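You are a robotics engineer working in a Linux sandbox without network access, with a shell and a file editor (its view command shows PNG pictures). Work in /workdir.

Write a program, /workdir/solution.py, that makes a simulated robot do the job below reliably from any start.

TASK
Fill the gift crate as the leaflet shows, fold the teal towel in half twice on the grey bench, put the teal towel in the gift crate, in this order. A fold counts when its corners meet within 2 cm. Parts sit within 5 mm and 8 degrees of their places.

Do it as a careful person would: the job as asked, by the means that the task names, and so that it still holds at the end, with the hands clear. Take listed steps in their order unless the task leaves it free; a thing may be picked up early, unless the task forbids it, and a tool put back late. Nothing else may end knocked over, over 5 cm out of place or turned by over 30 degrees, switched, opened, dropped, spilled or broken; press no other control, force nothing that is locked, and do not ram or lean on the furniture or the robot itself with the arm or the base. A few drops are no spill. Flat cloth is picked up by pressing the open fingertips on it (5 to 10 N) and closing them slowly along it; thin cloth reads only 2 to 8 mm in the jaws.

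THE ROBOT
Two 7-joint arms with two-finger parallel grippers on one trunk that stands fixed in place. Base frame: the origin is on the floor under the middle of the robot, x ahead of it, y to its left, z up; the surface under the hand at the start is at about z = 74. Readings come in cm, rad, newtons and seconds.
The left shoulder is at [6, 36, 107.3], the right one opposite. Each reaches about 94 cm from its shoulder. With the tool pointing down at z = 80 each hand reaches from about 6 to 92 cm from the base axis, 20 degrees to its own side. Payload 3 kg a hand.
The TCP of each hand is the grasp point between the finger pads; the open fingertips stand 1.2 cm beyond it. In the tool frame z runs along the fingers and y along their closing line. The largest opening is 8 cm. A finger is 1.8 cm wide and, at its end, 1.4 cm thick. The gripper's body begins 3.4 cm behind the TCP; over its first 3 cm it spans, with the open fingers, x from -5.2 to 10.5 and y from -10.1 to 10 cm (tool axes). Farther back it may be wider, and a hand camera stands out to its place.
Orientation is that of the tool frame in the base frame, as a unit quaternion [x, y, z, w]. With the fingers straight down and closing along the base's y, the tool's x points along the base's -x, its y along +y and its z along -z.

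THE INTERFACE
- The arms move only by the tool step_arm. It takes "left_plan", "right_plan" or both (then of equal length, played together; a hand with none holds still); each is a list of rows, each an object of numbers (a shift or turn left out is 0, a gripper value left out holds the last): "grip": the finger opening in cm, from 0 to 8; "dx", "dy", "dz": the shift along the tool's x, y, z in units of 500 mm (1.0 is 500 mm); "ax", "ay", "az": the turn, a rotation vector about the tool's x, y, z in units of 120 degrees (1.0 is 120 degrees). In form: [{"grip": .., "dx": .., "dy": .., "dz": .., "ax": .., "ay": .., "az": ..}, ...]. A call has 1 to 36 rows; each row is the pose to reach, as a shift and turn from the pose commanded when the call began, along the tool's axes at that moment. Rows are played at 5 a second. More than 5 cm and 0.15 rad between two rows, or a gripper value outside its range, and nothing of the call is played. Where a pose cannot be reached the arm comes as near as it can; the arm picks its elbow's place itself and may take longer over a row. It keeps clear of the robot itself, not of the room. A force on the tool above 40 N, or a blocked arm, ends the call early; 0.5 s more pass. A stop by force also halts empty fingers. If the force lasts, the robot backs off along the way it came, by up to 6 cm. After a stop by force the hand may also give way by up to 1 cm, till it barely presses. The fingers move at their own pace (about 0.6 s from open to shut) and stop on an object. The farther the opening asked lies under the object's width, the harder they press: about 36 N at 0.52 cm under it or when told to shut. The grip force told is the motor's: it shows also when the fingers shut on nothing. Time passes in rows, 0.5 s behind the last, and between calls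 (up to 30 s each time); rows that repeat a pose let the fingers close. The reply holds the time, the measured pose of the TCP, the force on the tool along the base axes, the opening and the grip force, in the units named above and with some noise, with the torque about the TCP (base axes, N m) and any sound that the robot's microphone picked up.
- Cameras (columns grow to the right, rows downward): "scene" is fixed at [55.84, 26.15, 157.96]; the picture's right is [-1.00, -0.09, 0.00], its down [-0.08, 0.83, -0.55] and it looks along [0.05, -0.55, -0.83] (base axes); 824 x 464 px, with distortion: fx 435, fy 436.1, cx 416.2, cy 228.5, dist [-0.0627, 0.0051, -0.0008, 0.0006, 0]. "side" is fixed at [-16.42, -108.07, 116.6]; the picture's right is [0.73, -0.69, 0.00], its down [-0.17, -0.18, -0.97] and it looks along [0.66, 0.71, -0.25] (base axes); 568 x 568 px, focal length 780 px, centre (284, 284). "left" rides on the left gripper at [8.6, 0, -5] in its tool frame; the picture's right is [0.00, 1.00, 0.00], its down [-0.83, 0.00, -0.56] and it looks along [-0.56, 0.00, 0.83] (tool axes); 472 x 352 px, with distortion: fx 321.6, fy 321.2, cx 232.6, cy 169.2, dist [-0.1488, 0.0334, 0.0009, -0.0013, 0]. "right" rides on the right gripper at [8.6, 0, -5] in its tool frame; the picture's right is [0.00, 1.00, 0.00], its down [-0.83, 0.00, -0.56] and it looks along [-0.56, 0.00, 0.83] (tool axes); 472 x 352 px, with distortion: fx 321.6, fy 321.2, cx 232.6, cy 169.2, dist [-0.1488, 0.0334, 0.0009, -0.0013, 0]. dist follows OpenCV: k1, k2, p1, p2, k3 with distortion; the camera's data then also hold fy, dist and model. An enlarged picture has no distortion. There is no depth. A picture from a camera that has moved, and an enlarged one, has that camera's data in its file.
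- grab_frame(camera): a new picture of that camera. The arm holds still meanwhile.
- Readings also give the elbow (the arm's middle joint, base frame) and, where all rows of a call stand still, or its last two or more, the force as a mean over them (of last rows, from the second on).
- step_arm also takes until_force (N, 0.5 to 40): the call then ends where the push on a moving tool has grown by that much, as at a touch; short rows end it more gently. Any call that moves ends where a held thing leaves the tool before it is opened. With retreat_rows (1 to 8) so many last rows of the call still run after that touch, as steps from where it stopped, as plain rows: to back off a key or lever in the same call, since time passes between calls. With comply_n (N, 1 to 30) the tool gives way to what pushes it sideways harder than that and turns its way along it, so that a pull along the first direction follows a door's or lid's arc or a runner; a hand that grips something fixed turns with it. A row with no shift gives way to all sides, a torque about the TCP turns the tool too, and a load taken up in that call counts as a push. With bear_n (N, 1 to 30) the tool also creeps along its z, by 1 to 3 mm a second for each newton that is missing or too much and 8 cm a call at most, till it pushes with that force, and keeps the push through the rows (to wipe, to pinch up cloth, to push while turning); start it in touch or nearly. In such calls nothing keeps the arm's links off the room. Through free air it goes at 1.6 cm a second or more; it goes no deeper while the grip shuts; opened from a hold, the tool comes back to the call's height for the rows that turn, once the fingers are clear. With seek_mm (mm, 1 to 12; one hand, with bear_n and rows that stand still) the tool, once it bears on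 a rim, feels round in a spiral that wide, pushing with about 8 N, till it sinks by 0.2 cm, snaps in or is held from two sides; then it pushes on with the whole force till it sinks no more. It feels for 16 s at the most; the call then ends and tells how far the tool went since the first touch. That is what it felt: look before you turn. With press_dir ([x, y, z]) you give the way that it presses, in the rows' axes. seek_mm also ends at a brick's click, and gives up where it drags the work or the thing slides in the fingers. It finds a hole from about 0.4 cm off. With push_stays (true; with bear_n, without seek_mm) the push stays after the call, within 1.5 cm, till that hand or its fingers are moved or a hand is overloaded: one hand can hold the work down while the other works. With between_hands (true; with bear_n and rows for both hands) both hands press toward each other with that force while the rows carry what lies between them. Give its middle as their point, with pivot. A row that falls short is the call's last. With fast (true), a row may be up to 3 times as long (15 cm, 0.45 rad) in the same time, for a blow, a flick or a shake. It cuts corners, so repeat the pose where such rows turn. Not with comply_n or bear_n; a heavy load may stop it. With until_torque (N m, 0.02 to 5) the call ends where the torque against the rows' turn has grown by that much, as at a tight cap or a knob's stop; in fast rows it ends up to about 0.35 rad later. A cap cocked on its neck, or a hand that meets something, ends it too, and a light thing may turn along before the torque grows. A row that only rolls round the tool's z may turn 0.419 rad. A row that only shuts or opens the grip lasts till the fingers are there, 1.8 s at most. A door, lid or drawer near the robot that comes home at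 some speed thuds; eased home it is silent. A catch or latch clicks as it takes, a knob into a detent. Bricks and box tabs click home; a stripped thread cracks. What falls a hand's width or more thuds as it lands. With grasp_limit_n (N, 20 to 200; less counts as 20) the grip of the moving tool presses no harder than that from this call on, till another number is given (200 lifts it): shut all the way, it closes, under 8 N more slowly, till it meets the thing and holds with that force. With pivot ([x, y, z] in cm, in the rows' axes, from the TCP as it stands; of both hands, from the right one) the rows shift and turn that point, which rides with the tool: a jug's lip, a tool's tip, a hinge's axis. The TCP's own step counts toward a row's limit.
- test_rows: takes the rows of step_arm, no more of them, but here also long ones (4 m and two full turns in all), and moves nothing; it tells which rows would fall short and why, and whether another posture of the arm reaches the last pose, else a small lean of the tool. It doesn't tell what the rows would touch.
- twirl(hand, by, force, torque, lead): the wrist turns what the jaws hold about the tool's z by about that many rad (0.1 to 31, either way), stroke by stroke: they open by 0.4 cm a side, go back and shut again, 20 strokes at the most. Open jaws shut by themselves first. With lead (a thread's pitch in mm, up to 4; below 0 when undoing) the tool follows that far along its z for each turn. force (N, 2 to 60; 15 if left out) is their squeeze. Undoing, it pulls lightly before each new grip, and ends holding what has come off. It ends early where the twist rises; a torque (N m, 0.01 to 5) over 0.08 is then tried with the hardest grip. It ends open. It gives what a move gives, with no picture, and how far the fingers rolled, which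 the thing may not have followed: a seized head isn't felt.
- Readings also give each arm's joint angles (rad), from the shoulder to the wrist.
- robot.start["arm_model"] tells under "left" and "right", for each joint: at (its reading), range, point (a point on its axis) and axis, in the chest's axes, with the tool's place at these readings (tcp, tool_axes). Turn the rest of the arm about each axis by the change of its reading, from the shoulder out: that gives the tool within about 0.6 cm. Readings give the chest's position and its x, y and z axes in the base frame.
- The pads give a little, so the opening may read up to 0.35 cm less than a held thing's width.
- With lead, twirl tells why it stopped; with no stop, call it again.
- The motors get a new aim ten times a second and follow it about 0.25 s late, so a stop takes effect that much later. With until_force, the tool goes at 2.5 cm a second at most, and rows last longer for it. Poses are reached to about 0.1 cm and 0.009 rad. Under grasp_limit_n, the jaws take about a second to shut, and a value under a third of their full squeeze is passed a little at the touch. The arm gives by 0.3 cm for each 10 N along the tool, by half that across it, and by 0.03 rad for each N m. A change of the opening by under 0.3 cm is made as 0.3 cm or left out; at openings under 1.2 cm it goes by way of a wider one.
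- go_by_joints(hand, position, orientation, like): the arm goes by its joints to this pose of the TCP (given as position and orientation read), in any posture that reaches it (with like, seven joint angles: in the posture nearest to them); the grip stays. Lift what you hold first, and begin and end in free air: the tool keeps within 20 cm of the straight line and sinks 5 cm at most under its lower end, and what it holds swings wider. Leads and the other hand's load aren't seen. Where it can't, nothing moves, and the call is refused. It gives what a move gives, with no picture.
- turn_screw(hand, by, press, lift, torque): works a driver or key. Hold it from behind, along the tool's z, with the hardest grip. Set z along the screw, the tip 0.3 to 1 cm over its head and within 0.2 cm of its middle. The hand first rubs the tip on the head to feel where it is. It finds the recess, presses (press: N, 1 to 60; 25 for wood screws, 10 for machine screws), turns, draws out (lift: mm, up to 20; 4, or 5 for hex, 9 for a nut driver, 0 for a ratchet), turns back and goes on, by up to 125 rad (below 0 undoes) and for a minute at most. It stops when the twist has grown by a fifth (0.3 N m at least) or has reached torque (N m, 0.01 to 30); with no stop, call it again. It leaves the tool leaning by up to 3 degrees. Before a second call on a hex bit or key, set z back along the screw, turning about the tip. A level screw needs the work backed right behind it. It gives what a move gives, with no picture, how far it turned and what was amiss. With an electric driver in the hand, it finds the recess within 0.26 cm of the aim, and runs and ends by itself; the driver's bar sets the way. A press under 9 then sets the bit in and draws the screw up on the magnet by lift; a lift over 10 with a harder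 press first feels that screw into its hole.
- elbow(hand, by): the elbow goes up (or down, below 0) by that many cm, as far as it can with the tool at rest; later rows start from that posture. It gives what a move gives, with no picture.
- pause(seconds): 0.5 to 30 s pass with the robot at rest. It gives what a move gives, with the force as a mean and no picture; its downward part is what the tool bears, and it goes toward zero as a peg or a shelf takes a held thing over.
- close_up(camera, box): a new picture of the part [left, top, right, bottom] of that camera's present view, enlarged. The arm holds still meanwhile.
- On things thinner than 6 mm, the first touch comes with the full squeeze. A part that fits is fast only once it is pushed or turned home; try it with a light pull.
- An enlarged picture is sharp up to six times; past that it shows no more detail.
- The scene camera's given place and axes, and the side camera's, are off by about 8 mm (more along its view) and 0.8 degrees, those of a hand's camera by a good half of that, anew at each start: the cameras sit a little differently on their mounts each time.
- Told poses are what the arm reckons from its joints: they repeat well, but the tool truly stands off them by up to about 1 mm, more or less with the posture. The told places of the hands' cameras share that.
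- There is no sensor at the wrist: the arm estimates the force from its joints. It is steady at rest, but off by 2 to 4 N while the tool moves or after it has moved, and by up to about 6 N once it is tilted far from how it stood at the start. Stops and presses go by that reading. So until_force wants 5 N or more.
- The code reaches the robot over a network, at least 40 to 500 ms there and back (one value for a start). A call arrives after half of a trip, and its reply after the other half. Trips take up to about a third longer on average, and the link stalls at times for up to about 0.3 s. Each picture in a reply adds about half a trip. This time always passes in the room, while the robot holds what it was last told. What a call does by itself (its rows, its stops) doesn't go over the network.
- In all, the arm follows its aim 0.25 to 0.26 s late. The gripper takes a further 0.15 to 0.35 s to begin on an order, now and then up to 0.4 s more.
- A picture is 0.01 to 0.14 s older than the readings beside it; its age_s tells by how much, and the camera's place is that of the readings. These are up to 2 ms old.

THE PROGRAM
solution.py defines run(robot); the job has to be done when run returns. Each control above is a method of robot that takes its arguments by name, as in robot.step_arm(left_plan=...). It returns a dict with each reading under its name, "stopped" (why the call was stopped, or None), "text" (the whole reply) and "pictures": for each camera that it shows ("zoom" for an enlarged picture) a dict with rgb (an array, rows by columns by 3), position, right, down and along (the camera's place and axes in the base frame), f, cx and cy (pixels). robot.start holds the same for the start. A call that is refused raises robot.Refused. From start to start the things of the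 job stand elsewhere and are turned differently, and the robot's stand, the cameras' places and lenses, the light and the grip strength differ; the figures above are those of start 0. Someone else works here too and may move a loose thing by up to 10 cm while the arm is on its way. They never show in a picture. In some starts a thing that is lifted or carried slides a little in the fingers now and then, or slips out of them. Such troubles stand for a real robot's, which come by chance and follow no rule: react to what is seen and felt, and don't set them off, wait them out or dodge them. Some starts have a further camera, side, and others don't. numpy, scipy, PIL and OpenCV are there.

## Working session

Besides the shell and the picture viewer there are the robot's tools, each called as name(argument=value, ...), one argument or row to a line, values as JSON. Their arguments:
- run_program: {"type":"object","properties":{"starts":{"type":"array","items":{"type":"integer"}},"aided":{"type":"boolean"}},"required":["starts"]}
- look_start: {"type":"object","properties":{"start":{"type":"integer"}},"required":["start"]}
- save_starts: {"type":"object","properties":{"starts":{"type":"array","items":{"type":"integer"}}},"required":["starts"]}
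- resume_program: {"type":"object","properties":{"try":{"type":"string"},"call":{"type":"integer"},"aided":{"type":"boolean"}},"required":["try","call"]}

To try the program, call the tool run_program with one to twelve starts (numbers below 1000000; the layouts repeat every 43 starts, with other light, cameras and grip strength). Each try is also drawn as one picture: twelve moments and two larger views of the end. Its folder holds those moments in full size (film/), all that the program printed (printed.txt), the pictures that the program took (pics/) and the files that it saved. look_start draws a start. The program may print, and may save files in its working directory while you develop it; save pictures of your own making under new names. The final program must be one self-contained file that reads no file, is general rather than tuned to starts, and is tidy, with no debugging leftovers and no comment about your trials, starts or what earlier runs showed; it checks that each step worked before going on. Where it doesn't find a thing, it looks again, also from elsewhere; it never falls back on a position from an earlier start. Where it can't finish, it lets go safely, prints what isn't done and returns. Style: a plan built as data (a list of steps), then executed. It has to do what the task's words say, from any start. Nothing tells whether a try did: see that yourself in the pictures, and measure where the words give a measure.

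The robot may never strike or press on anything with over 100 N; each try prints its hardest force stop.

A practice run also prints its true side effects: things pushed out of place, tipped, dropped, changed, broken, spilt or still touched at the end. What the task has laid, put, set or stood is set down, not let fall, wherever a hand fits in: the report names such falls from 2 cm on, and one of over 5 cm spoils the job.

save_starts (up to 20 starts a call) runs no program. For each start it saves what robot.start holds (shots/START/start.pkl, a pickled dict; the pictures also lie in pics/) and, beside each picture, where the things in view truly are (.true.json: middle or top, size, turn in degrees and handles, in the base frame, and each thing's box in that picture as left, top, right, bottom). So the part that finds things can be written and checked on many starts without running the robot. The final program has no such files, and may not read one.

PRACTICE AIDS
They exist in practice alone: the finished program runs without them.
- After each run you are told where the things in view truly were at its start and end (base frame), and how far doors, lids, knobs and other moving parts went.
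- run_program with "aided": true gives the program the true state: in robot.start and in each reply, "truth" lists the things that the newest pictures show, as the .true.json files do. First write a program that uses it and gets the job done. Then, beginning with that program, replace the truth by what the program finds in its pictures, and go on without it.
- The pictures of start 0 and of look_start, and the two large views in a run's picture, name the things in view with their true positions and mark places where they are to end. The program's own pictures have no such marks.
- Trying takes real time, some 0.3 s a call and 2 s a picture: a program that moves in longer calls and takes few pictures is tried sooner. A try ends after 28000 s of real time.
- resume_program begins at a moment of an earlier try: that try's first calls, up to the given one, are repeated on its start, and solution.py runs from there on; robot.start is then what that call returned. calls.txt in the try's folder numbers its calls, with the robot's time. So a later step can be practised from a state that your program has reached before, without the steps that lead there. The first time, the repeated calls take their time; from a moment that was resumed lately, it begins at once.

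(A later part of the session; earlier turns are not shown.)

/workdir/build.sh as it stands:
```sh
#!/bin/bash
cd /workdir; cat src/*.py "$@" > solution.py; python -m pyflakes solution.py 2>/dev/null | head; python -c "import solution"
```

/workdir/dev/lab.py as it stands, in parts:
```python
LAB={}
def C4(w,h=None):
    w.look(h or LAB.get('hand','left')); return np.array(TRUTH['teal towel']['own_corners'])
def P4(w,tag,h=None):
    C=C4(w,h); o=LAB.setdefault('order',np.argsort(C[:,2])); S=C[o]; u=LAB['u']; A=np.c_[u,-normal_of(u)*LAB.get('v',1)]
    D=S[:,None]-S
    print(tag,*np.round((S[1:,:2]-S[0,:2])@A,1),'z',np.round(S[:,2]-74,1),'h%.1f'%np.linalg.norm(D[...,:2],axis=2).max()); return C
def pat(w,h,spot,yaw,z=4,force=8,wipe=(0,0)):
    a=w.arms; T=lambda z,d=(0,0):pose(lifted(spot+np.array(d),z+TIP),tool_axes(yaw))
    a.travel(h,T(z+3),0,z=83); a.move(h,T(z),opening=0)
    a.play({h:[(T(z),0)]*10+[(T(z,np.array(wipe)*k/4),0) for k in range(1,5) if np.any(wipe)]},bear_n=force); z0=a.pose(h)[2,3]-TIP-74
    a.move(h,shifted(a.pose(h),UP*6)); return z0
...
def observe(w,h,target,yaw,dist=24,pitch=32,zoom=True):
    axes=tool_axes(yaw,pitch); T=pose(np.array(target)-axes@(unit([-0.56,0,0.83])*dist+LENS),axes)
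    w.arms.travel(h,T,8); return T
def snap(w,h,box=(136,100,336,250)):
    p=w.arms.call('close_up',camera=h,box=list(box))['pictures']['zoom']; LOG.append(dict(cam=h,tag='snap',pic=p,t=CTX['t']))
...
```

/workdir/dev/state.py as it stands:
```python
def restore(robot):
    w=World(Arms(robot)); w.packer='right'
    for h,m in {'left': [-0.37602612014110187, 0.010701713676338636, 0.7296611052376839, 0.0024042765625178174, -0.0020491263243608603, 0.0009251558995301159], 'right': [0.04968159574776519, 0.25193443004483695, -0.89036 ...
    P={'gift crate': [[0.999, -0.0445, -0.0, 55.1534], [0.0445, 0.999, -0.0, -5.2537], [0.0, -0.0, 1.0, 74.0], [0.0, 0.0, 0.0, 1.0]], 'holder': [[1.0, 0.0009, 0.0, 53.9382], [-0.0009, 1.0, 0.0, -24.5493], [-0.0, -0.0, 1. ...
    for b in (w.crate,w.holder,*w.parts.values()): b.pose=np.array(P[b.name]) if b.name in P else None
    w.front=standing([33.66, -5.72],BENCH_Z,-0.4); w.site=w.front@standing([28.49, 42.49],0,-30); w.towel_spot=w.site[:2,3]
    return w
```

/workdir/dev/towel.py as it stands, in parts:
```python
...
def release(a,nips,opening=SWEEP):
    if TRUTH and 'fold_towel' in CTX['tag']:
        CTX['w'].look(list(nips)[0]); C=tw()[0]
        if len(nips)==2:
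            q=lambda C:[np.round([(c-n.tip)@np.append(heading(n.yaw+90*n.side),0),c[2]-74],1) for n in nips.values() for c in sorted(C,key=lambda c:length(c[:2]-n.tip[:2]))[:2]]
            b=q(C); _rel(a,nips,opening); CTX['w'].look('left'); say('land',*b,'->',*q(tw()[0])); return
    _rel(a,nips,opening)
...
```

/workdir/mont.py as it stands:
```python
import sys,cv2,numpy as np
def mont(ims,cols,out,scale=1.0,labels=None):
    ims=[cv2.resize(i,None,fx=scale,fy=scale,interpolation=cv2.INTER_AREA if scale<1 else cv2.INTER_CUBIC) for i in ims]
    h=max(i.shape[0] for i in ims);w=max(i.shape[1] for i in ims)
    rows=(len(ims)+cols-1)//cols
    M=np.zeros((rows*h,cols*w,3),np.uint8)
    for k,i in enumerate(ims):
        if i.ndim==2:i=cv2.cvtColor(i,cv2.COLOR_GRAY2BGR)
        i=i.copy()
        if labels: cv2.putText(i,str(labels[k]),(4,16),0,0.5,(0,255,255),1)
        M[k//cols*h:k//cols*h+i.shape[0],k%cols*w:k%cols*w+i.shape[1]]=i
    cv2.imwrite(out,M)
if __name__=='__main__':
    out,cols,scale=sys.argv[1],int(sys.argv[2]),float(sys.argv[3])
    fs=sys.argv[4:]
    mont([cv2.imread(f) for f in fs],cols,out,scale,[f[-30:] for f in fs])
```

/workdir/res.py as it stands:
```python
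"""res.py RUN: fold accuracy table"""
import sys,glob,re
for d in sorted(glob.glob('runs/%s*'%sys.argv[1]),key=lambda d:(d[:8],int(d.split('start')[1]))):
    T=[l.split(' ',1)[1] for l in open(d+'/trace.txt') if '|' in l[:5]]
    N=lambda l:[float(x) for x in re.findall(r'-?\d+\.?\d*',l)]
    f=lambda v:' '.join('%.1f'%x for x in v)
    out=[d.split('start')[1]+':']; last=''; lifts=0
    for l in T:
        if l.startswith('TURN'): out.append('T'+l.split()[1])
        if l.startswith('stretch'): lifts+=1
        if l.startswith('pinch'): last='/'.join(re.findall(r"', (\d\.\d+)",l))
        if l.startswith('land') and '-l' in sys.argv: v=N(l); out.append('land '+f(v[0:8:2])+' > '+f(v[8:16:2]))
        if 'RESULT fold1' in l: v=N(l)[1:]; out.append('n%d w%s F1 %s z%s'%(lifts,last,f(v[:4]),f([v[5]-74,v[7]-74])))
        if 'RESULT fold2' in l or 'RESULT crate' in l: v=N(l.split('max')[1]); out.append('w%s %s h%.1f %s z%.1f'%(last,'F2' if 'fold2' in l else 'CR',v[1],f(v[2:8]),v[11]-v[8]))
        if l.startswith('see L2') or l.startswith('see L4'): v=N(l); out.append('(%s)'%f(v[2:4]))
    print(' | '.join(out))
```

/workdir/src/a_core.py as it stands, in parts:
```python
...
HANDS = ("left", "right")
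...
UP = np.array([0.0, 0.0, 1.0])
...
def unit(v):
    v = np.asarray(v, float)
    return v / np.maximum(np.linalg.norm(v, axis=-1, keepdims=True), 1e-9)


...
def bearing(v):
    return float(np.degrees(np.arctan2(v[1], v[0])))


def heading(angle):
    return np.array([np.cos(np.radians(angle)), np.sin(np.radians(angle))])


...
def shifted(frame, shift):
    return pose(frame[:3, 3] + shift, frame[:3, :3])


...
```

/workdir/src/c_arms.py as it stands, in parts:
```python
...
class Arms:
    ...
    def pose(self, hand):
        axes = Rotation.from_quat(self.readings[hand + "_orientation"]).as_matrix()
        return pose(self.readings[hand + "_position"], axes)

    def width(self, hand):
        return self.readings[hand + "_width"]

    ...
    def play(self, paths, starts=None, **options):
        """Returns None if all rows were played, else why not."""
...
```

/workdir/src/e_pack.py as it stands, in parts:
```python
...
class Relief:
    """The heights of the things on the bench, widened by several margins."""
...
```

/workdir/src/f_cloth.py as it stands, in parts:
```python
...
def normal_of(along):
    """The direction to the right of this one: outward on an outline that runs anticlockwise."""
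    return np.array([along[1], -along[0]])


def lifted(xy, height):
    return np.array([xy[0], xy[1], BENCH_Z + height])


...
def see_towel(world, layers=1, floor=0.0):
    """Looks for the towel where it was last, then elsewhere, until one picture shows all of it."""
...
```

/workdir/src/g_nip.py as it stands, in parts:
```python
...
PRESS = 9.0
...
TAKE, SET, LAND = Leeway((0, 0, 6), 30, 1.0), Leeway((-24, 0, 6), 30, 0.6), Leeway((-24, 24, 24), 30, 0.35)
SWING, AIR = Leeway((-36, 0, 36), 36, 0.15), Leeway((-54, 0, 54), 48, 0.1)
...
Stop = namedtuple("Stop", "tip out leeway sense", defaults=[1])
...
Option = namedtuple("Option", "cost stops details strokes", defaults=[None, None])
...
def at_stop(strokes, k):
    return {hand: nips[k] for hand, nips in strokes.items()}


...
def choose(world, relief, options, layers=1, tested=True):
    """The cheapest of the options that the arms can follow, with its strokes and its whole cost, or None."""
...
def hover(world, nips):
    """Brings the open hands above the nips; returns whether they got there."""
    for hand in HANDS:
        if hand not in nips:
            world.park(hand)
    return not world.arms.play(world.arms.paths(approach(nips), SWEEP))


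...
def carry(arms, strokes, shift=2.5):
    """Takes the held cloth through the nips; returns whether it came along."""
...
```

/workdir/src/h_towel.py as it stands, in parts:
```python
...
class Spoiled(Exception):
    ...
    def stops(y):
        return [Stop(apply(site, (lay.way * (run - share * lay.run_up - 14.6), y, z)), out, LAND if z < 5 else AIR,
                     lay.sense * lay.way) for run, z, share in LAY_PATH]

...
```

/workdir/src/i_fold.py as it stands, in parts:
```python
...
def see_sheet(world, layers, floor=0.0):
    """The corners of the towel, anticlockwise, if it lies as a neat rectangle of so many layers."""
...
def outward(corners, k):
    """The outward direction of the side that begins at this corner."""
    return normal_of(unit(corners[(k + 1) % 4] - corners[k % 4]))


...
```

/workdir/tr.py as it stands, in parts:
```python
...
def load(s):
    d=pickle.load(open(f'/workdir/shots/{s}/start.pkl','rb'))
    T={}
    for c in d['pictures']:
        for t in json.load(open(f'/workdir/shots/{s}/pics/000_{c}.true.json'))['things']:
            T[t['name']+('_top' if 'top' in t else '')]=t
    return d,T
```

```bash
cd /workdir; python res.py 054; cut -d' ' -f1- runs/054_start11/trace.txt | cut -c1-170 | head -60
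```

```text
0: | (14.9 30.6) | n2 w0.36/0.75 F1 1.1 1.6 -0.1 1.1 z1.0 0.9 | (14.6 15.8) | w0.6 F2 h1.8 1.1 -0.0 1.1 -0.3 -0.6 -0.6 z1.8 | (14.8 14.9) | w1.51 CR h1.4 -0.7 -0.2 0.2 -0.2 -1.2 -0.2 z1.4
5: | (14.7 30.3) | n2 w0.44/0.36 F1 1.2 -0.6 1.4 -1.4 z0.5 0.5 | (14.9 15.3) | w0.84 F2 h2.8 0.7 1.1 0.7 1.1 -1.7 -0.4 z2.3 | (14.9 15.0) | w1.36 CR h3.2 0.4 0.1 -1.1 0.5 -2.8 -0.2 z2.1
8: | (15.3 30.2) | n3 w0.4/0.44 F1 1.7 -0.6 1.2 -1.1 z1.3 1.2 | (15.3 15.4) | w0.81 F2 h2.4 0.7 1.7 0.7 2.3 0.1 1.3 z2.3 | (15.0 15.3) | w1.3 CR h1.4 0.7 0.9 -0.0 1.4 -0.4 0.8 z2.3
11:
17: | (14.9 30.6) | n3 w0.7/0.7 F1 0.3 -0.7 0.3 -1.2 z0.8 1.5 | (15.0 15.3) | w0.8 F2 h1.9 0.7 0.2 0.1 -0.2 -1.1 -0.2 z2.5 | (14.7 15.6) | w1.04 CR h2.6 0.2 -0.2 -1.1 -0.9 -2.0 -1.4 z2.4
18: | (14.9 30.8) | n2 w0.68/0.65 F1 1.8 1.6 -0.1 0.8 z1.1 1.0 | (14.5 15.7) | w0.84 F2 h1.7 0.9 -0.2 1.7 -0.5 0.8 -1.4 z2.2 | (14.6 14.8) | w1.44 CR h0.9 0.4 0.4 0.5 0.4 0.2 -0.5 z2.2
21: | (15.0 30.3) | n10 w0.71/0.71 F1 -0.5 1.0 0.1 0.5 z1.0 0.9 | (15.0 15.3) | w0.84 F2 h1.4 0.6 0.1 1.1 -0.8 0.2 0.3 z2.3 | (15.0 15.4) | w1.08 CR h2.3 0.5 -0.3 1.2 -2.0 0.1 -1.0 z2.0
23: | (15.1 30.4) | n3 w0.55/0.7 F1 0.2 1.2 0.5 0.1 z1.3 1.3 | (15.2 16.2) | w0.74 F2 h2.5 0.2 0.6 0.1 2.1 -1.1 2.3 z1.9 | (14.8 16.1) | w1.21 CR h3.4 0.9 -1.4 -0.2 0.8 -1.7 0.8 z0.7
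29: | (14.7 30.4) | n6 w0.35/0.31 F1 -0.1 -0.2 -0.0 -1.0 z1.2 1.5 | (14.8 15.2) | w0.59 F2 h2.0 0.3 -0.2 0.6 -1.0 -1.1 -1.6 z3.0 | (15.0 16.4)
36: | (14.9 30.6) | n2 w0.7/0.38 F1 0.5 1.0 0.7 -0.4 z1.1 0.8 | (15.2 15.3) | w0.75 F2 h1.1 -0.5 0.7 0.2 1.0 -0.8 0.7 z2.4 | (14.5 15.2) | w1.07 CR h1.0 0.7 -0.5 0.9 -0.4 -0.1 -0.7 z2.3
19|22 stock right worst (0.30058688953639756, 'scent roller')
19|22 gift card c0.2 w6.0 [ 0.35  0.   -3.  ] tw3 l0 tw-13 l0 direct dz0.0
32|46 hand crea c4.4 w4.4 [0.35 0.   0.  ] tw5 l0 tw6 l0 direct dz1.2
45|78 lotion bo c1.9 w3.2 [ 0.  0. -3.] tw-27 l18 tw17 l18 direct dz0.0
61|105   STOP ['relocate_crate'] stopped in row 8 (right hand): the held thing left the tool; the commanded pose is now the measured one
66|109   RELOCATED crate
66|109 lotion bo c0.3 w0.1 [ 0.03  0.   -3.  ] tw0 l18 tw0 l18 direct REPLAN dz0.0
74|127   unconfirmed [] lotion bo err [13.49 -1.13  3.2 ] tilt 0/90 LOG 24
86|147   LOCATED lotion bo crate xy [-0.86  0.82  2.2 ] axis [ 1.    0.06 -0.  ] err [ 0.02 -0.12  0.  ] tilt 90/90  LOG 30
86|147 lotion bo c11.9 w3.2 [-0.35  0.   -4.5 ] tw-16 l0 tw-40 l0 REST dz0.6
99|170 lotion bo c12.0 w3.2 [-0.35  0.   -4.5 ] tw-40 l0 tw-40 l0 REST dz0.6
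113|188 lotion bo c12.0 w3.2 [-0.35  0.   -4.5 ] tw-40 l0 tw40 l0 REST dz0.6
121|202   STOP ['bring'] stopped in row 12 (right hand): the held thing left the tool; the commanded pose is now the measured one
121|202   LOST lotion bo 0.0
143|241   LOCATED lotion bo crate xy [  2.12 -18.15   1.59] axis [ 0.92  0.39 -0.  ] err [ 0.05 -0.14 -0.01] tilt 90/90  LOG 46
143|241 lotion bo c13.0 w3.2 [-0.7  0.  -3.6] tw20 l9 tw39 l8 REST dz0.6
156|262 lotion bo c12.0 w3.2 [-0.35  0.   -4.5 ] tw40 l0 tw40 l0 REST dz0.6
170|280 lotion bo c12.0 w3.2 [-0.35  0.   -4.5 ] tw40 l0 tw-40 l0 REST dz0.6
184|300 lotion bo c12.0 w3.2 [-0.35  0.   -4.5 ] tw-40 l0 tw40 l0 REST dz0.6
198|320 lotion bo c12.0 w3.2 [-0.35  0.   -4.5 ] tw40 l0 tw40 l0 REST dz0.6
212|338 lotion bo c12.0 w3.2 [-0.35  0.   -4.5 ] tw40 l0 tw40 l0 REST dz0.6
226|354 lotion bo c12.0 w3.2 [-0.35  0.   -4.5 ] tw40 l0 tw40 l0 REST dz0.6
240|372 lotion bo c12.0 w3.2 [-0.35  0.   -4.5 ] tw40 l0 tw40 l0 REST dz0.6
257|394 end
```

```bash
cd /workdir
cat dev/lab.py dev/state.py mklab.py lv.py; cat runs/054_start5/trace.txt | tail -n 32 | cut -c1-150
```

```text
LAB={}
def C4(w,h=None):
    w.look(h or LAB.get('hand','left')); return np.array(TRUTH['teal towel']['own_corners'])
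def P4(w,tag,h=None):
    C=C4(w,h); o=LAB.setdefault('order',np.argsort(C[:,2])); S=C[o]; u=LAB['u']; A=np.c_[u,-normal_of(u)*LAB.get('v',1)]
    D=S[:,None]-S
    print(tag,*np.round((S[1:,:2]-S[0,:2])@A,1),'z',np.round(S[:,2]-74,1),'h%.1f'%np.linalg.norm(D[...,:2],axis=2).max()); return C
def pat(w,h,spot,yaw,z=4,force=8,wipe=(0,0)):
    a=w.arms; T=lambda z,d=(0,0):pose(lifted(spot+np.array(d),z+TIP),tool_axes(yaw))
    a.travel(h,T(z+3),0,z=83); a.move(h,T(z),opening=0)
    a.play({h:[(T(z),0)]*10+[(T(z,np.array(wipe)*k/4),0) for k in range(1,5) if np.any(wipe)]},bear_n=force); z0=a.pose(h)[2,3]-TIP-74
    a.move(h,shifted(a.pose(h),UP*6)); return z0
def side_option(w,corners,out,path,layers=4,along=0.,hands=HANDS,tipz=1.5):
    k=max(range(4),key=lambda k:outward(corners,k)@out); out=outward(corners,k)
    pin=(corners[k]+corners[(k+1)%4])/2-FLAP[layers]*out+along*normal_of(out)
    stops=[Stop(lifted(pin,tipz),bearing(out),TAKE)]+[Stop(lifted(pin+d*out,z),bearing(out),SET if z<3 else SWING) for d,z in path]
    return choose(w,Relief(w,None,12),[Option(0.,{h:stops}) for h in hands],layers)
def observe(w,h,target,yaw,dist=24,pitch=32,zoom=True):
    axes=tool_axes(yaw,pitch); T=pose(np.array(target)-axes@(unit([-0.56,0,0.83])*dist+LENS),axes)
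    w.arms.travel(h,T,8); return T
def snap(w,h,box=(136,100,336,250)):
    p=w.arms.call('close_up',camera=h,box=list(box))['pictures']['zoom']; LOG.append(dict(cam=h,tag='snap',pic=p,t=CTX['t']))
def D4(w,tag,h):
    C=C4(w,h); o=LAB.setdefault('order',np.argsort(C[:,2])); S=C[o]; u=LAB['u']
    print(tag,np.round((S[1:,:2]-S[0,:2])@u,1),'z',np.round(S[:,2]-74,1),'w',w.arms.width(h))

def restore(robot):
    w=World(Arms(robot)); w.packer='right'
    for h,m in {'left': [-0.37602612014110187, 0.010701713676338636, 0.7296611052376839, 0.0024042765625178174, -0.0020491263243608603, 0.0009251558995301159], 'right': [0.04968159574776519, 0.25193443004483695, -0.8903622169765399, -0.003310853819364388, -0.00235758641727181, 0.002947646438459061]}.items(): w.cameras[h].mount=np.array(m); w.cameras[h].calibrated=True
    P={'gift crate': [[0.999, -0.0445, -0.0, 55.1534], [0.0445, 0.999, -0.0, -5.2537], [0.0, -0.0, 1.0, 74.0], [0.0, 0.0, 0.0, 1.0]], 'holder': [[1.0, 0.0009, 0.0, 53.9382], [-0.0009, 1.0, 0.0, -24.5493], [-0.0, -0.0, 1.0, 74.0], [0.0, 0.0, 0.0, 1.0]], 'gift card': [[-0.9999, -0.0109, -0.0, 68.6692], [0.0109, -0.9999, 0.0, -24.5007], [-0.0, 0.0, 1.0, 74.4], [0.0, 0.0, 0.0, 1.0]], 'hand cream jar': [[0.4339, -0.901, 0.0, 41.0303], [0.901, 0.4339, -0.0, -21.7636], [-0.0, 0.0, 1.0, 74.4], [0.0, 0.0, 0.0, 1.0]], 'lotion bottle': [[-0.6247, 0.7809, -0.0, 57.7913], [-0.7809, -0.6247, -0.0, -21.2643], [-0.0, 0.0, 1.0, 74.4], [0.0, 0.0, 0.0, 1.0]], 'body wash bottle': [[0.5172, 0.8559, -0.0, 63.5052], [-0.8559, 0.5172, 0.0, -24.4927], [0.0, 0.0, 1.0, 74.4], [0.0, 0.0, 0.0, 1.0]], 'shampoo bottle': [[-0.3983, -0.9173, 0.0, 57.7753], [0.9173, -0.3983, 0.0, -27.6901], [-0.0, 0.0, 1.0, 74.4], [0.0, 0.0, 0.0, 1.0]], 'nail brush carton': [[0.9999, 0.0116, -0.0, 46.9092], [-0.0116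, 0.9999, -0.0, -26.9896], [0.0, 0.0, 1.0, 74.4], [0.0, 0.0, 0.0, 1.0]], 'lip balm': [[0.985, 0.1728, 0.0, 41.1013], [-0.1728, 0.985, -0.0, -28.4588], [-0.0, 0.0, 1.0, 74.4], [0.0, 0.0, 0.0, 1.0]], 'scent roller': [[0.8411, -0.5409, 0.0, 46.843], [0.5409, 0.8411, 0.0, -20.394], [-0.0, -0.0, 1.0, 74.4], [0.0, 0.0, 0.0, 1.0]], 'soap carton': [[1.0, -0.0003, -0.0, 52.1031], [0.0003, 1.0, -0.0, -24.4764], [0.0, 0.0, 1.0, 74.4], [0.0, 0.0, 0.0, 1.0]]}
    for b in (w.crate,w.holder,*w.parts.values()): b.pose=np.array(P[b.name]) if b.name in P else None
    w.front=standing([33.66, -5.72],BENCH_Z,-0.4); w.site=w.front@standing([28.49, 42.49],0,-30); w.towel_spot=w.site[:2,3]
    return w
import sys,pickle,re,numpy as np
run=sys.argv[1]; L=pickle.load(open(f'runs/{run}/log.pkl','rb')); t=open(f'runs/{run}/trace.txt').read()
m=re.search(r'site \[(.*?)\] (\S+) front \[(.*?)\] (\S+)',t); f=lambda s:[float(x) for x in s.split()]
mounts={l['cam']:l['mount'].tolist() for l in L}; packer=re.search(r'stock (\w+)',t).group(1)
open('dev/state.py','w').write(f'''
def restore(robot):
    w=World(Arms(robot)); w.packer={packer!r}
    for h,m in {mounts}.items(): w.cameras[h].mount=np.array(m); w.cameras[h].calibrated=True
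    P={ {k:v.round(4).tolist() for k,v in L[-1]['poses'].items()} }
    for b in (w.crate,w.holder,*w.parts.values()): b.pose=np.array(P[b.name]) if b.name in P else None
    w.front=standing({f(m.group(3))},BENCH_Z,{m.group(4)}); w.site=w.front@standing({f(m.group(1))},0,{m.group(2)}); w.towel_spot=w.site[:2,3]
    return w
''')
import pickle,cv2,sys,glob
from mont import mont
# lv.py RUN cols scale idx...
L=pickle.load(open(glob.glob('/workdir/runs/'+sys.argv[1]+'*')[0]+'/log.pkl','rb'))
idx=[i for a in sys.argv[4:] for i in (eval('list(range(len(L)))[%s]'%a) if ':' in a else [int(a)])]
mont([L[i]['pic']['rgb'][...,::-1].copy() for i in idx],int(sys.argv[2]),'/workdir/v/a.png',float(sys.argv[3]),idx)
201|383 pinch [('left', 0.46, 75.54, 0, 6, -143), ('right', 0.64, 76.01, 6, 6, -24)]
207|393 stretch 21.5 23.0
224|421 see L1 area 844 [29.69 30.08] gap 1.2 open 0.99 top 74.9 LOG 49
224|421 chose 0.0 None [('l', 1, 0, 0, 42)] 
229|434 pinch [('left', 0.44, 75.49, 0, 0, -39)]
233|440   slid [2.42 2.24]
236|443 see L1 area 841 [29.52 30.09] gap 1.1 open 0.98 top 74.9 LOG 50
236|443 chose 3.4 far -13 [('l', -1, 18, 0, -13), ('r', 1, 12, 12, -13)] drag 8
238|446 see L1 area 842 [29.61 30.05] gap 1.1 open 0.98 top 74.9 LOG 51
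238|446 sheet err [-0.3   0.34 -0.19 -0.04 -0.2   0.06  0.06 -0.  ] z [74.5 74.3 74.3 74.9]
238|446 chose 3.4 far -13 [('l', -1, 18, 0, -13), ('r', 1, 12, 12, -13)] drag 8
241|454 sight [-0.08, 0.22]
245|464 pinch [('left', 0.44, 75.53, 0, 0, -101), ('right', 0.36, 75.48, 0, 0, 32)]
252|471 sight [0.5, 0.22]
252|471 drift -0.42
259|480 land [0.5 3.2] [1.7 0.5] [1.5 0.3] [0.4 3. ] -> [3.1 0.5] [1.7 0.4] [1.7 0.3] [2.9 0.5]
267|494 see L2 area 423 [14.67 30.29] gap 1.4 open 0.51 top 76.1 LOG 58
267|494 RESULT fold1 [ 1.18 -0.64] [ 1.37 -1.42] z [74.3 74.5] [74.4 74.5]
267|494 chose 2.2 far -103 [('l', 1, 24, 0, -102)] drag 0
269|498 sight [0.17]
273|507 pinch [('left', 0.84, 75.77, 0, 0, -6)]
279|514 sight [-0.13]
279|514 drift 0.20
291|531   RELOCATED crate
294|537 see L4 area 216 [14.93 15.33] gap 1.0 open 0.27 top 78.5 LOG 64
294|537 RESULT fold2 max 3.5 h2.8 [0.68 1.08] [0.68 1.08] [-1.66 -0.37] z [74.3 74.5 75.7 76.6] 
294|537 chose 2.2 floor 0.6 [('l', 1, -6, -18, -90)] 
296|540 sight [0.22]
300|550 pinch [('left', 1.36, 76.12, 0, 0, 6)]
314|580 see L4 area 207 [14.94 15.03] gap 1.0 open 0.27 top 78.6 LOG 66
314|580 RESULT crate max 3.6 h3.2 [0.4  0.11] [-1.11  0.48] [-2.8  -0.16] z [74.9 75.4 76.4 77. ] [-7.14  2.2 ]
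315|584 end
```

```bash
cd /workdir; python mklab.py 054_start5; grep -n "" runs/054_start5/calls.txt | sed -n '275,300p' | cut -c1-110; cat > dev/l1.py <<'E'
X=0
def F1(w,tag,u,h='left'):
    C=C4(w,h); A=np.c_[u,-normal_of(u)]
    o=LAB.setdefault('o1',None)
    if o is None:
        i=np.argsort(C[:,:2]@A[:,1]); o=LAB['o1']=[p[np.argsort(C[p,2])] for p in (i[:2],i[2:])]
    print(tag,*[np.round((C[p[1],:2]-C[p[0],:2])@A,2) for p in o],'z',np.round(C[np.concatenate(o),2]-74,1),'top',TRUTH['teal towel']['top_z'])
def lab(w):
    a=w.arms; u=heading(-13)
    out,view=see_towel(w,2); c=out.corners
    k=min(range(4),key=lambda k:outward(c,k)@u); A,B=c[k],c[(k+1)%4]; o=outward(c,k)
    F1(w,'start',u)
    end=A if A[1]<B[1] else B
    def look():
        observe(w,'left',lifted(end-o*3,1),bearing(out.middle-end+o*7),20,40); w.look('left'); snap(w,'left',(136,100,336,250))
    look()
    for s in (0.5,0.1,0.9):
        z=pat(w,'left',A+(B-A)*s-o*1.0,bearing(o),3,12); print('z',round(z,2)); see_towel(w,2); F1(w,'pat %.1f'%s,u)
    look()
E
cat >> dev/l1.py <<'E'
def run(robot):
    w=restore(robot); lab(w)
E
./build.sh dev/state.py dev/lab.py dev/l1.py dev/hook.py dev/towel.py
```

```text
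275:275 470.9 s grab_frame
276:276 472.9 s step_arm
277:277 474.0 s step_arm
278:278 474.0 s grab_frame
279:279 476.4 s step_arm
280:280 478.2 s step_arm
281:281 480.1 s step_arm
282:282 480.2 s grab_frame
283:283 481.2 s step_arm
284:284 482.4 s step_arm
285:285 484.7 s go_by_joints
286:286 488.3 s step_arm
287:287 489.7 s go_by_joints
288:288 490.9 s step_arm
289:289 494.0 s step_arm
290:290 494.1 s grab_frame
291:291 495.1 s test_rows
292:292 497.7 s step_arm
293:293 497.7 s grab_frame
294:294 500.7 s step_arm
295:295 502.1 s step_arm
296:296 503.6 s step_arm
297:297 507.4 s step_arm
298:298 509.1 s step_arm
299:299 509.9 s step_arm
300:300 511.1 s step_arm
```

resume_program(
  try="054_start5",
  call=290,
  aided=true,
)

```text
start 5: the program ran to its end; ended at 568 s after 42 calls; force stops 0; side effects: none; picture: runs/055_start5/film.png
truly, at the start (base frame, cm): gift crate middle [70.1, -20.6, 76.5], turned -91.0 degrees; small shampoo bottle middle [72.8, -43.4, 78.8], turned -91.0 degrees; small body wash bottle middle [78.5, -40.2, 78.8], turned -91.0 degrees; small lotion bottle middle [72.9, -37.0, 78.8], turned -91.0 degrees; hand cream jar middle [56.2, -37.3, 76.6], turned -91.0 degrees; guest soap carton middle [67.1, -40.1, 77.5], turned -91.0 degrees; lip balm middle [56.1, -44.0, 77.7], turned -91.0 degrees; scent roller middle [62.0, -35.8, 78.4], turned -91.0 degrees; nail brush carton middle [61.9, -42.5, 77.0], turned -91.0 degrees; gift card middle [83.8, -40.3, 78.9], turned -91.0 degrees; teal towel middle [67.3, 7.5, 76.1], its own corners [[61.4, 3.4, 76.0], [64.8, 10.5, 74.2], [59.9, 9.2, 74.5], [79.4, -0.2, 74.4]], 23% lying open; grey bench top [88.5, -33.5, 74.0], turned -90.0 degrees; gift crate top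 [63.6, -20.5, 74.6], turned -91.0 degrees
truly, at the end (base frame, cm): gift crate middle [70.2, -20.6, 76.5], turned -91.0 degrees; small shampoo bottle middle [82.7, -12.7, 79.4], turned -124.0 degrees; small body wash bottle middle [82.8, -17.6, 79.4], turned -147.0 degrees; small lotion bottle middle [82.7, -22.4, 79.4], turned -24.0 degrees; hand cream jar middle [82.6, -28.1, 77.2], turned -59.0 degrees; guest soap carton middle [76.8, -13.7, 78.1], turned 90.0 degrees; lip balm middle [76.7, -18.9, 78.3], turned -77.0 degrees; scent roller middle [76.7, -22.6, 79.0], turned -35.0 degrees; nail brush carton middle [76.6, -27.7, 77.6], turned -91.0 degrees; gift card middle [87.0, -20.8, 81.3], turned -91.0 degrees; teal towel middle [68.4, 18.6, 74.6], its own corners [[72.3, 2.3, 74.5], [71.3, 3.2, 74.3], [77.7, 32.2, 74.4], [78.7, 30.5, 74.5]], 51% lying open; grey bench top [88.5, -33.5, 74.0], turned -90.0 degrees; gift crate top [63.7, -20.5, 74.6], turned -91.0 degrees; toiletries holder middle [69.0, -40.1, 75.7], turned -91.0 degrees
start [ 1.18 -0.65] [ 1.36 -1.43] z [0.3 0.5 0.4 0.5] top 76.1
z 0.6
pat 0.5 [ 1.18 -0.65] [ 1.36 -1.43] z [0.3 0.5 0.4 0.5] top 76.1
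z 0.62
pat 0.1 [ 1.18 -0.65] [ 1.36 -1.43] z [0.3 0.5 0.4 0.5] top 76.1
z 0.64
pat 0.9 [ 1.18 -0.65] [ 1.36 -1.43] z [0.3 0.5 0.4 0.5] top 75.7
```

```bash
cd /workdir; python - <<'E'
import pickle
L=pickle.load(open('runs/055_start5/log.pkl','rb')); print([(i,l['tag']) for i,l in enumerate(L)])
E
python lv.py 055 2 1.0 2 3 -2 -1
```

```text
[(0, 'see_towel'), (1, ''), (2, ''), (3, 'snap'), (4, 'see_towel'), (5, ''), (6, 'see_towel'), (7, ''), (8, 'see_towel'), (9, ''), (10, ''), (11, 'snap')]
```

View /workdir/v/a.png

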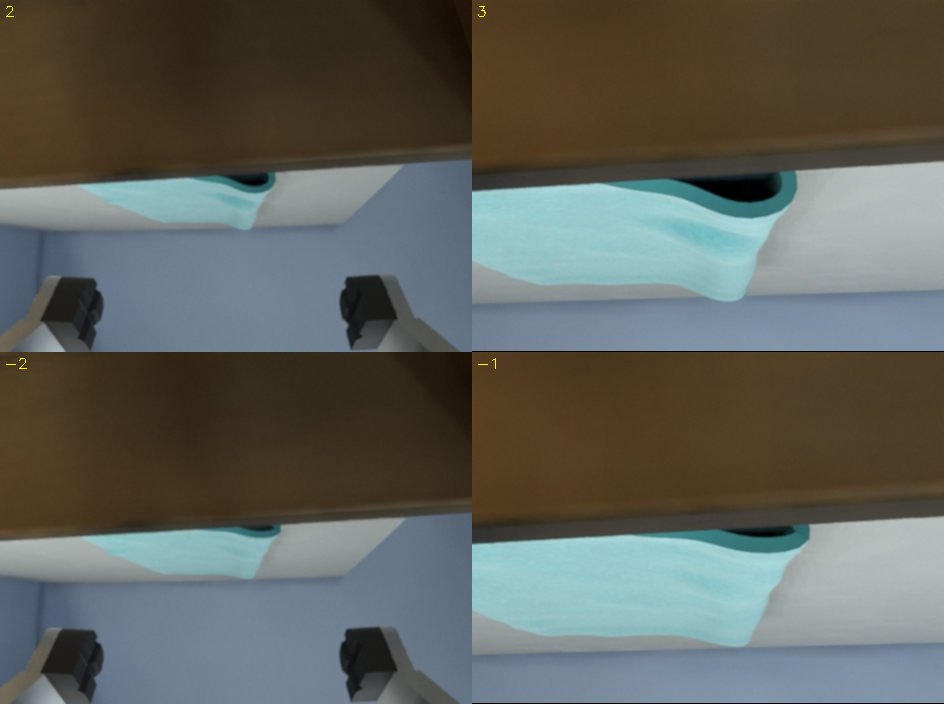

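```bash
cd /workdir; cat > dev/l1.py <<'E'
X=0
def F1(w,tag,u,h='left'):
    C=C4(w,h); A=np.c_[u,-normal_of(u)]
    o=LAB.setdefault('o1',None)
    if o is None:
        i=np.argsort(C[:,:2]@A[:,1]); o=LAB['o1']=[p[np.argsort(C[p,2])] for p in (i[:2],i[2:])]
    B=LAB.get('C',C); LAB['C']=C
    print(tag,*[np.round((C[p[1],:2]-C[p[0],:2])@A,1) for p in o],'bot moved',*[np.round((C[p[0],:2]-B[p[0],:2])@A,1) for p in o],'z',np.round(C[np.concatenate(o),2]-74,1))
def lab(w):
    a=w.arms; u=heading(-13); v=-normal_of(u)
    out,view=see_towel(w,2); m=out.middle
    F1(w,'start',u)
    for f,p,d in ((8,(4,0),(-1,0)),(8,(4,0),(0,1)),(4,(4,0),(1,0)),(4,(4,0),(-1.5,0)),(4,(4,10),(1,0)),(15,(4,10),(-1,0)),(4,(0,0),(0,1))):
        z=pat(w,'left',m+p[0]*u+p[1]*v,-13,2,f,d[0]*u+d[1]*v); see_towel(w,2); F1(w,'%s %s %s'%(f,p,d),u)
def run(robot):
    w=restore(robot); lab(w)
E
./build.sh dev/state.py dev/lab.py dev/l1.py dev/hook.py dev/towel.py
```

```text
(no output)
```

resume_program(
  try="054_start5",
  call=290,
  aided=true,
)

```text
start 5: the program ran to its end; ended at 572 s after 59 calls; force stops 0; side effects: none; picture: runs/056_start5/film.png
truly, at the start (base frame, cm): gift crate middle [70.1, -20.6, 76.5], turned -91.0 degrees; small shampoo bottle middle [72.8, -43.4, 78.8], turned -91.0 degrees; small body wash bottle middle [78.5, -40.2, 78.8], turned -91.0 degrees; small lotion bottle middle [72.9, -37.0, 78.8], turned -91.0 degrees; hand cream jar middle [56.2, -37.3, 76.6], turned -91.0 degrees; guest soap carton middle [67.1, -40.1, 77.5], turned -91.0 degrees; lip balm middle [56.1, -44.0, 77.7], turned -91.0 degrees; scent roller middle [62.0, -35.8, 78.4], turned -91.0 degrees; nail brush carton middle [61.9, -42.5, 77.0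], turned -91.0 degrees; gift card middle [83.8, -40.3, 78.9], turned -91.0 degrees; teal towel middle [67.3, 7.5, 76.1], its own corners [[61.4, 3.4, 76.0], [64.8, 10.5, 74.2], [59.9, 9.2, 74.5], [79.4, -0.2, 74.4]], 23% lying open; grey bench top [88.5, -33.5, 74.0], turned -90.0 degrees; gift crate top [63.6, -20.5, 74.6], turned -91.0 degrees
truly, at the end (base frame, cm): gift crate middle [70.2, -20.6, 76.5], turned -91.0 degrees; small shampoo bottle middle [82.7, -12.7, 79.4], turned -124.0 degrees; small body wash bottle middle [82.8, -17.6, 79.4], turned -147.0 degrees; small lotion bottle middle [82.7, -22.4, 79.4], turned -24.0 degrees; hand cream jar middle [82.6, -28.1, 77.2], turned -59.0 degrees; guest soap carton middle [76.8, -13.7, 78.1], turned 90.0 degrees; lip balm middle [76.7, -18.9, 78.3], turned -77.0 degrees; scent roller middle [76.7, -22.6, 79.0], turned -35.0 degrees; nail brush carton middle [76.6, -27.7, 77.6], turned -91.0 degrees; gift card middle [87.0, -20.8, 81.3], turned -91.0 degrees; teal towel middle [68.8, 20.0, 74.7], its own corners [[72.8, 3.9, 74.5], [71.9, 4.8, 74.3], [78.0, 33.5, 74.4], [79.0, 31.9, 74.5]], 51% lying open; grey bench top [88.5, -33.5, 74.0], turned -90.0 degrees; gift crate top [63.7, -20.5, 74.6], turned -91.0 degrees
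start [ 1.2 -0.7] [ 1.4 -1.4] bot moved [0. 0.] [0. 0.] z [0.3 0.5 0.4 0.5]
8 (4, 0) (-1, 0) [ 1.2 -0.7] [ 1.4 -1.4] bot moved [-0.1  0.3] [-0.1 -0.1] z [0.3 0.5 0.4 0.5]
8 (4, 0) (0, 1) [ 1.2 -0.6] [ 1.4 -1.4] bot moved [0.4 0.7] [-0.3  0.7] z [0.3 0.5 0.4 0.5]
4 (4, 0) (1, 0) [ 1.2 -0.7] [ 1.3 -1.3] bot moved [ 0.3 -0.2] [0.4 0.2] z [0.3 0.5 0.4 0.5]
4 (4, 0) (-1.5, 0) [ 1.2 -0.6] [ 1.2 -1.4] bot moved [-0.2  0.4] [-0.1 -0.2] z [0.3 0.5 0.4 0.5]
4 (4, 10) (1, 0) [ 1.1 -0.7] [ 1.3 -1.5] bot moved [-0.1 -0.2] [1. 0.] z [0.3 0.5 0.4 0.5]
15 (4, 10) (-1, 0) [ 1.1 -0.7] [ 1.3 -1.3] bot moved [0. 0.] [-0.9  0.1] z [0.3 0.5 0.4 0.5]
4 (0, 0) (0, 1) [ 1.1 -0.7] [ 1.3 -1.3] bot moved [0.  0.8] [-0.1  0.7] z [0.3 0.5 0.4 0.5]
```

```bash
cd /workdir
cat > land.py <<'E'
import glob,re,sys
N=lambda l:[float(x) for x in re.findall(r'-?\d+\.?\d*',l)]
R=[]
for d in sorted(glob.glob('runs/05[0-4]*')+glob.glob('runs/04[89]*')):
    try: T=[l.split(' ',1)[1] for l in open(d+'/trace.txt') if '|' in l[:5]]
    except: continue
    fl=2.8
    for l in T:
        if l.startswith('TURN') and d[5:8]=='052': fl=N(l)[0]
        if l.startswith('pinch'): p=N(l)
        if l.startswith('chose'): ch=re.findall(r"\('.', (-?\d+), (-?\d+), (-?\d+), (-?\d+)\)",l)
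        if l.startswith('land'):
            v=N(l)
            for k in range(2):
                b=sorted([v[4*k:4*k+2],v[4*k+2:4*k+4]],key=lambda x:x[1]); a=sorted([v[8+4*k:10+4*k],v[10+4*k:12+4*k]],key=lambda x:x[1])
                R.append((p[5*k],fl,d[5:8]+'_'+d.split('start')[1],'lr'[k],p[5*k+3],ch[k][1],ch[k][2],b[1],a[1],b[0][0],a[0][0]))
for r in sorted(R): print(*r)
E
python land.py
```

```text
0.3 2.3 052_10 l 0.0 24 0 [0.2, 2.1] [1.7, 1.1] 1.5 2.1
0.31 2.8 054_29 r 0.0 -24 -30 [-0.8, 3.1] [3.3, 1.2] 3.2 3.3
0.32 2.3 052_42 r 0.0 12 0 [0.4, 3.4] [2.3, 1.0] 1.3 1.3
0.33 2.3 052_10 r 0.0 24 6 [0.6, 2.9] [2.5, 1.0] 1.2 1.2
0.35 2.3 052_2 l 0.0 24 0 [0.4, 2.6] [1.8, 1.0] 1.4 1.8
0.35 2.3 052_42 l 0.0 24 0 [0.4, 2.4] [1.8, 1.2] 1.5 2.0
0.35 2.8 052_29 l 6.0 24 0 [0.5, 2.5] [1.5, 1.0] 1.4 1.6
0.35 2.8 054_29 l 6.0 24 0 [0.2, 2.1] [1.6, 1.5] 1.6 1.6
0.36 2.8 054_0 l 0.0 24 0 [0.7, 2.3] [1.9, 0.9] 1.8 2.0
0.36 2.8 054_5 r 0.0 12 12 [0.4, 3.0] [2.9, 0.5] 1.5 1.7
0.38 2.8 054_36 r 0.0 0 12 [0.0, 2.2] [3.3, 1.1] 2.5 2.8
0.4 2.3 052_17 l 0.0 24 0 [0.7, 2.5] [1.7, 1.5] 1.6 1.6
0.4 2.8 052_8 l 0.0 24 0 [0.7, 3.0] [3.9, 1.3] 2.1 2.3
0.4 2.8 054_8 l 0.0 24 0 [0.1, 2.1] [3.5, 1.2] 2.2 2.3
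0.41 2.8 052_37 r 0.0 12 12 [0.3, 1.8] [2.9, 1.4] 1.8 2.0
0.44 2.8 054_5 l 0.0 18 0 [0.5, 3.2] [3.1, 0.5] 1.7 1.7
0.44 2.8 054_8 r 0.0 6 12 [-0.0, 2.6] [3.8, 1.3] 1.4 2.1
0.46 2.8 052_8 r 0.0 -12 12 [-0.3, 3.1] [3.4, 0.9] 1.4 1.8
0.48 2.3 052_17 r 0.0 6 12 [0.2, 3.3] [2.5, 0.9] 1.1 1.3
0.51 2.3 052_23 l 0.0 24 0 [-0.1, 1.4] [1.1, 1.4] 1.3 1.7
0.55 2.8 054_23 l 0.0 24 0 [-0.1, 1.3] [1.6, 1.3] 1.4 1.1
0.59 2.8 052_29 r 0.0 6 18 [0.2, 2.9] [2.0, 1.0] 2.1 2.2
0.61 2.3 052_2 r 0.0 12 6 [-0.3, 1.5] [2.6, 1.9] 1.5 1.4
0.65 2.8 054_18 r 0.0 12 12 [-0.1, 1.8] [3.3, 1.1] 1.6 1.6
0.66 2.3 052_23 r 0.0 18 6 [0.6, 1.7] [1.3, 1.1] 1.8 2.0
0.66 2.8 052_5 l 0.0 24 0 [0.5, 2.8] [2.0, 1.1] 1.9 2.0
0.68 2.8 054_18 l 0.0 24 0 [0.4, 2.6] [1.9, 1.0] 1.9 2.1
0.7 2.8 052_37 l 6.0 24 0 [0.7, 3.0] [2.4, 1.0] 1.9 2.0
0.7 2.8 052_5 r 0.0 12 6 [0.4, 3.1] [2.2, 0.8] 2.2 2.4
0.7 2.8 054_17 l 0.0 24 0 [0.6, 2.8] [2.3, 1.5] 2.0 2.0
0.7 2.8 054_17 r 0.0 6 12 [0.1, 3.3] [3.1, 0.8] 2.2 2.8
0.7 2.8 054_23 r 0.0 12 0 [0.4, 3.2] [2.5, 1.3] 2.1 2.2
0.7 2.8 054_36 l 0.0 24 0 [0.8, 3.4] [2.9, 0.8] 2.1 2.2
0.71 2.8 054_21 l 0.0 24 0 [0.8, 3.4] [2.4, 0.9] 2.3 2.3
0.71 2.8 054_21 r 0.0 12 6 [0.2, 2.7] [1.8, 1.0] 2.3 2.3
0.75 2.8 054_0 r 0.0 12 6 [0.1, 3.1] [2.6, 1.0] 1.6 1.6
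```

```bash
cd /workdir; grep -n "" runs/054_start5/calls.txt | sed -n '252,264p' | cut -d: -f2 | tr '\n' ';'; cat > dev/l1.py <<'E'
X=[2,0]
def F1(w,tag,u,h='left'):
    C=C4(w,h); A=np.c_[u,-normal_of(u)]; o=LAB['pairs']
    print(tag,*[np.round((C[p[1],:2]-C[p[0],:2])@A,1) for p in o],'z',np.round(C[np.concatenate(o),2]-74,1),'top',TRUTH['teal towel']['top_z'],[w.arms.width(h) for h in HANDS])
def ridge(a,nips,op,layers):
    paths={}
    for h,n in nips.items():
        out=np.append(heading(n.yaw+90*n.side),0)
        paths[h]=[(n._replace(tip=n.tip-out*g/2).pose(g),g) for g in np.linspace(op,0,13)]
    starts={h:p[0][0] for h,p in paths.items()}
    for lift,o in ((2.3,{}),(.3,dict(shift=.7))): a.play(a.paths({h:[shifted(s,UP*lift)] for h,s in starts.items()},op,**o),until_force=12)
    a.play({h:[p[0]]*5 for h,p in paths.items()},starts,bear_n=PRESS)
    a.play({h:p+p[-1:]*3 for h,p in paths.items()},starts,bear_n=PRESS)
def midfold(w,c,out,hands,layers,op=5.,off=0.,inset=4.,side=0.):
    a=w.arms; k=max(range(4),key=lambda k:outward(c,k)@out)
    ends=[(c[k]+c[k-1])/2,(c[(k+1)%4]+c[(k+2)%4])/2]; along=unit(ends[1]-ends[0]); out=normal_of(along); m=np.mean(ends,0)+off*out
    pins=[m+side*along] if len(hands)==1 else sorted([ends[0]+inset*along+off*out,ends[1]-inset*along+off*out],key=lambda p:-p[1])
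    L=14.8-op/2; b=bearing(out); stops={}
    for h,p in zip(hands,pins):
        S=lambda s,z,l:Stop(lifted(p+(s-6)*out,z),b,l)
        stops[h]=[S(6,.5*layers,TAKE),S(6,4,SWING),S(6,L+3,SWING),S(-2,L+2,SWING),S(-1,L,SWING),S(3,L-3,SWING),S(8,5,SWING),S(11.5,2+layers,LAND),S(13,.6+.8*layers,LAND)]
    o=choose(w,Relief(w,None,12),[Option(0.,stops)],layers); st=o.strokes
    hover(w,at_stop(st,0)); ridge(a,at_stop(st,0),op,layers)
    carry(a,{h:n[1:3] for h,n in st.items()},2.); yield 'hang'
    carry(a,{h:n[3:] for h,n in st.items()},1.5); yield 'laid'
    release(a,at_stop(st,-1),4); w.towel_spot=m; see_towel(w,2*layers); yield 'free'
def lab(w):
    u=heading(-13); c=see_sheet(w,1); C=C4(w); s=np.argsort(C[:,:2]@normal_of(u))
    LAB['pairs']=[p[np.argsort(C[p,:2]@u)] for p in (s[:2],s[2:])]
    for t in midfold(w,c,-u,HANDS if X[0]==2 else ['left'],1): F1(w,t,u)
    c=see_sheet(w,2); v=-normal_of(u); LAB['u']=-v
    LAB['order']=[LAB['pairs'][0][0],LAB['pairs'][0][1],LAB['pairs'][1][1],LAB['pairs'][1][0]]
    for t in midfold(w,c,v,['left'],2,7.): P4(w,t); print(w.arms.width('left'))
def run(robot):
    w=restore(robot); lab(w)
E
./build.sh dev/state.py dev/lab.py dev/l1.py dev/hook.py dev/towel.py
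```

```text
252 436.1 s step_arm;253 438.5 s step_arm;254 440.2 s step_arm;255 441.2 s step_arm;256 443.4 s step_arm;257 443.4 s grab_frame;258 445.2 s test_rows;259 446.0 s step_arm;260 446.1 s grab_frame;261 448.1 s test_rows;262 453.5 s step_arm;263 453.5 s grab_frame;264 453.6 s grab_frame;
```

resume_program(
  try="054_start5",
  call=257,
  aided=true,
)

```text
start 5: the program ran to its end; ended at 498 s after 33 calls; force stops 0; side effects: none; picture: runs/057_start5/film.png
truly, at the start (base frame, cm): gift crate middle [70.1, -20.6, 76.5], turned -91.0 degrees; small shampoo bottle middle [72.8, -43.4, 78.8], turned -91.0 degrees; small body wash bottle middle [78.5, -40.2, 78.8], turned -91.0 degrees; small lotion bottle middle [72.9, -37.0, 78.8], turned -91.0 degrees; hand cream jar middle [56.2, -37.3, 76.6], turned -91.0 degrees; guest soap carton middle [67.1, -40.1, 77.5], turned -91.0 degrees; lip balm middle [56.1, -44.0, 77.7], turned -91.0 degrees; scent roller middle [62.0, -35.8, 78.4], turned -91.0 degrees; nail brush carton middle [61.9, -42.5, 77.0], turned -91.0 degrees; gift card middle [83.8, -40.3, 78.9], turned -91.0 degrees; teal towel middle [67.3, 7.5, 76.1], its own corners [[61.4, 3.4, 76.0], [64.8, 10.5, 74.2], [59.9, 9.2, 74.5], [79.4, -0.2, 74.4]], 23% lying open; grey bench top [88.5, -33.5, 74.0], turned -90.0 degrees; gift crate top [63.6, -20.5, 74.6], turned -91.0 degrees
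truly, at the end (base frame, cm): gift crate middle [70.2, -20.6, 76.5], turned -91.0 degrees; small shampoo bottle middle [82.7, -12.7, 79.4], turned -124.0 degrees; small body wash bottle middle [82.8, -17.6, 79.4], turned -147.0 degrees; small lotion bottle middle [82.7, -22.4, 79.4], turned -24.0 degrees; hand cream jar middle [82.6, -28.1, 77.2], turned -59.0 degrees; guest soap carton middle [76.8, -13.7, 78.1], turned 90.0 degrees; lip balm middle [76.7, -18.9, 78.3], turned -77.0 degrees; scent roller middle [76.7, -22.6, 79.0], turned -35.0 degrees; nail brush carton middle [76.6, -27.7, 77.6], turned -91.0 degrees; gift card middle [87.0, -20.8, 81.3], turned -91.0 degrees; teal towel middle [66.8, 19.6, 74.6], its own corners [[69.6, 4.0, 74.3], [70.5, 3.7, 74.5], [77.3, 32.4, 74.3], [76.0, 32.7, 74.3]], 51% lying open; grey bench top [88.5, -33.5, 74.0], turned -90.0 degrees; gift crate top [63.7, -20.5, 74.6], turned -91.0 degrees
hang [0.8 0.6] [0.7 0.5] z [1.8 1.8 1.8 2.1] top 90.6 [0.46, 0.42]
laid [1.3 0.1] [ 1.1 -0. ] z [0.3 0.3 0.3 0.4] top 76.9 [0.44, 0.42]
free [1.3 0. ] [ 0.9 -0.1] z [0.3 0.3 0.3 0.5] top 76.1 [7.96, 8.0]
sheet(w,2); v=-normal_of(u); LAB['u']=-v
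  File "solution.py", line 2458, in new
    if after: after(r,*a,**k)
              ~~~~~^^^^^^^^^^
  File "solution.py", line 2519, in _sheet
    u=w.open_sides[min(layers,3)//3+1]; A=np.c_[u,-normal_of(u)]
      ~~~~~~~~~~~~^^^^^^^^^^^^^^^^^^^^
KeyError: 1
```

```bash
cd /workdir; sed -i 's/^    c=see_sheet(w,2); v=/    w.open_sides={1:u}; c=see_sheet(w,2); v=/' dev/l1.py; sed -i "s/for t in midfold(w,c,-u,HANDS if X\[0\]==2 else \['left'\],1)/for t in midfold(w,c,-u,HANDS if X[0]==2 else ['left'],1,off=X[1])/; s/^X=.*/X=[1,-0.5]/" dev/l1.py; ./build.sh dev/state.py dev/lab.py dev/l1.py dev/hook.py dev/towel.py
```

```text
(no output)
```

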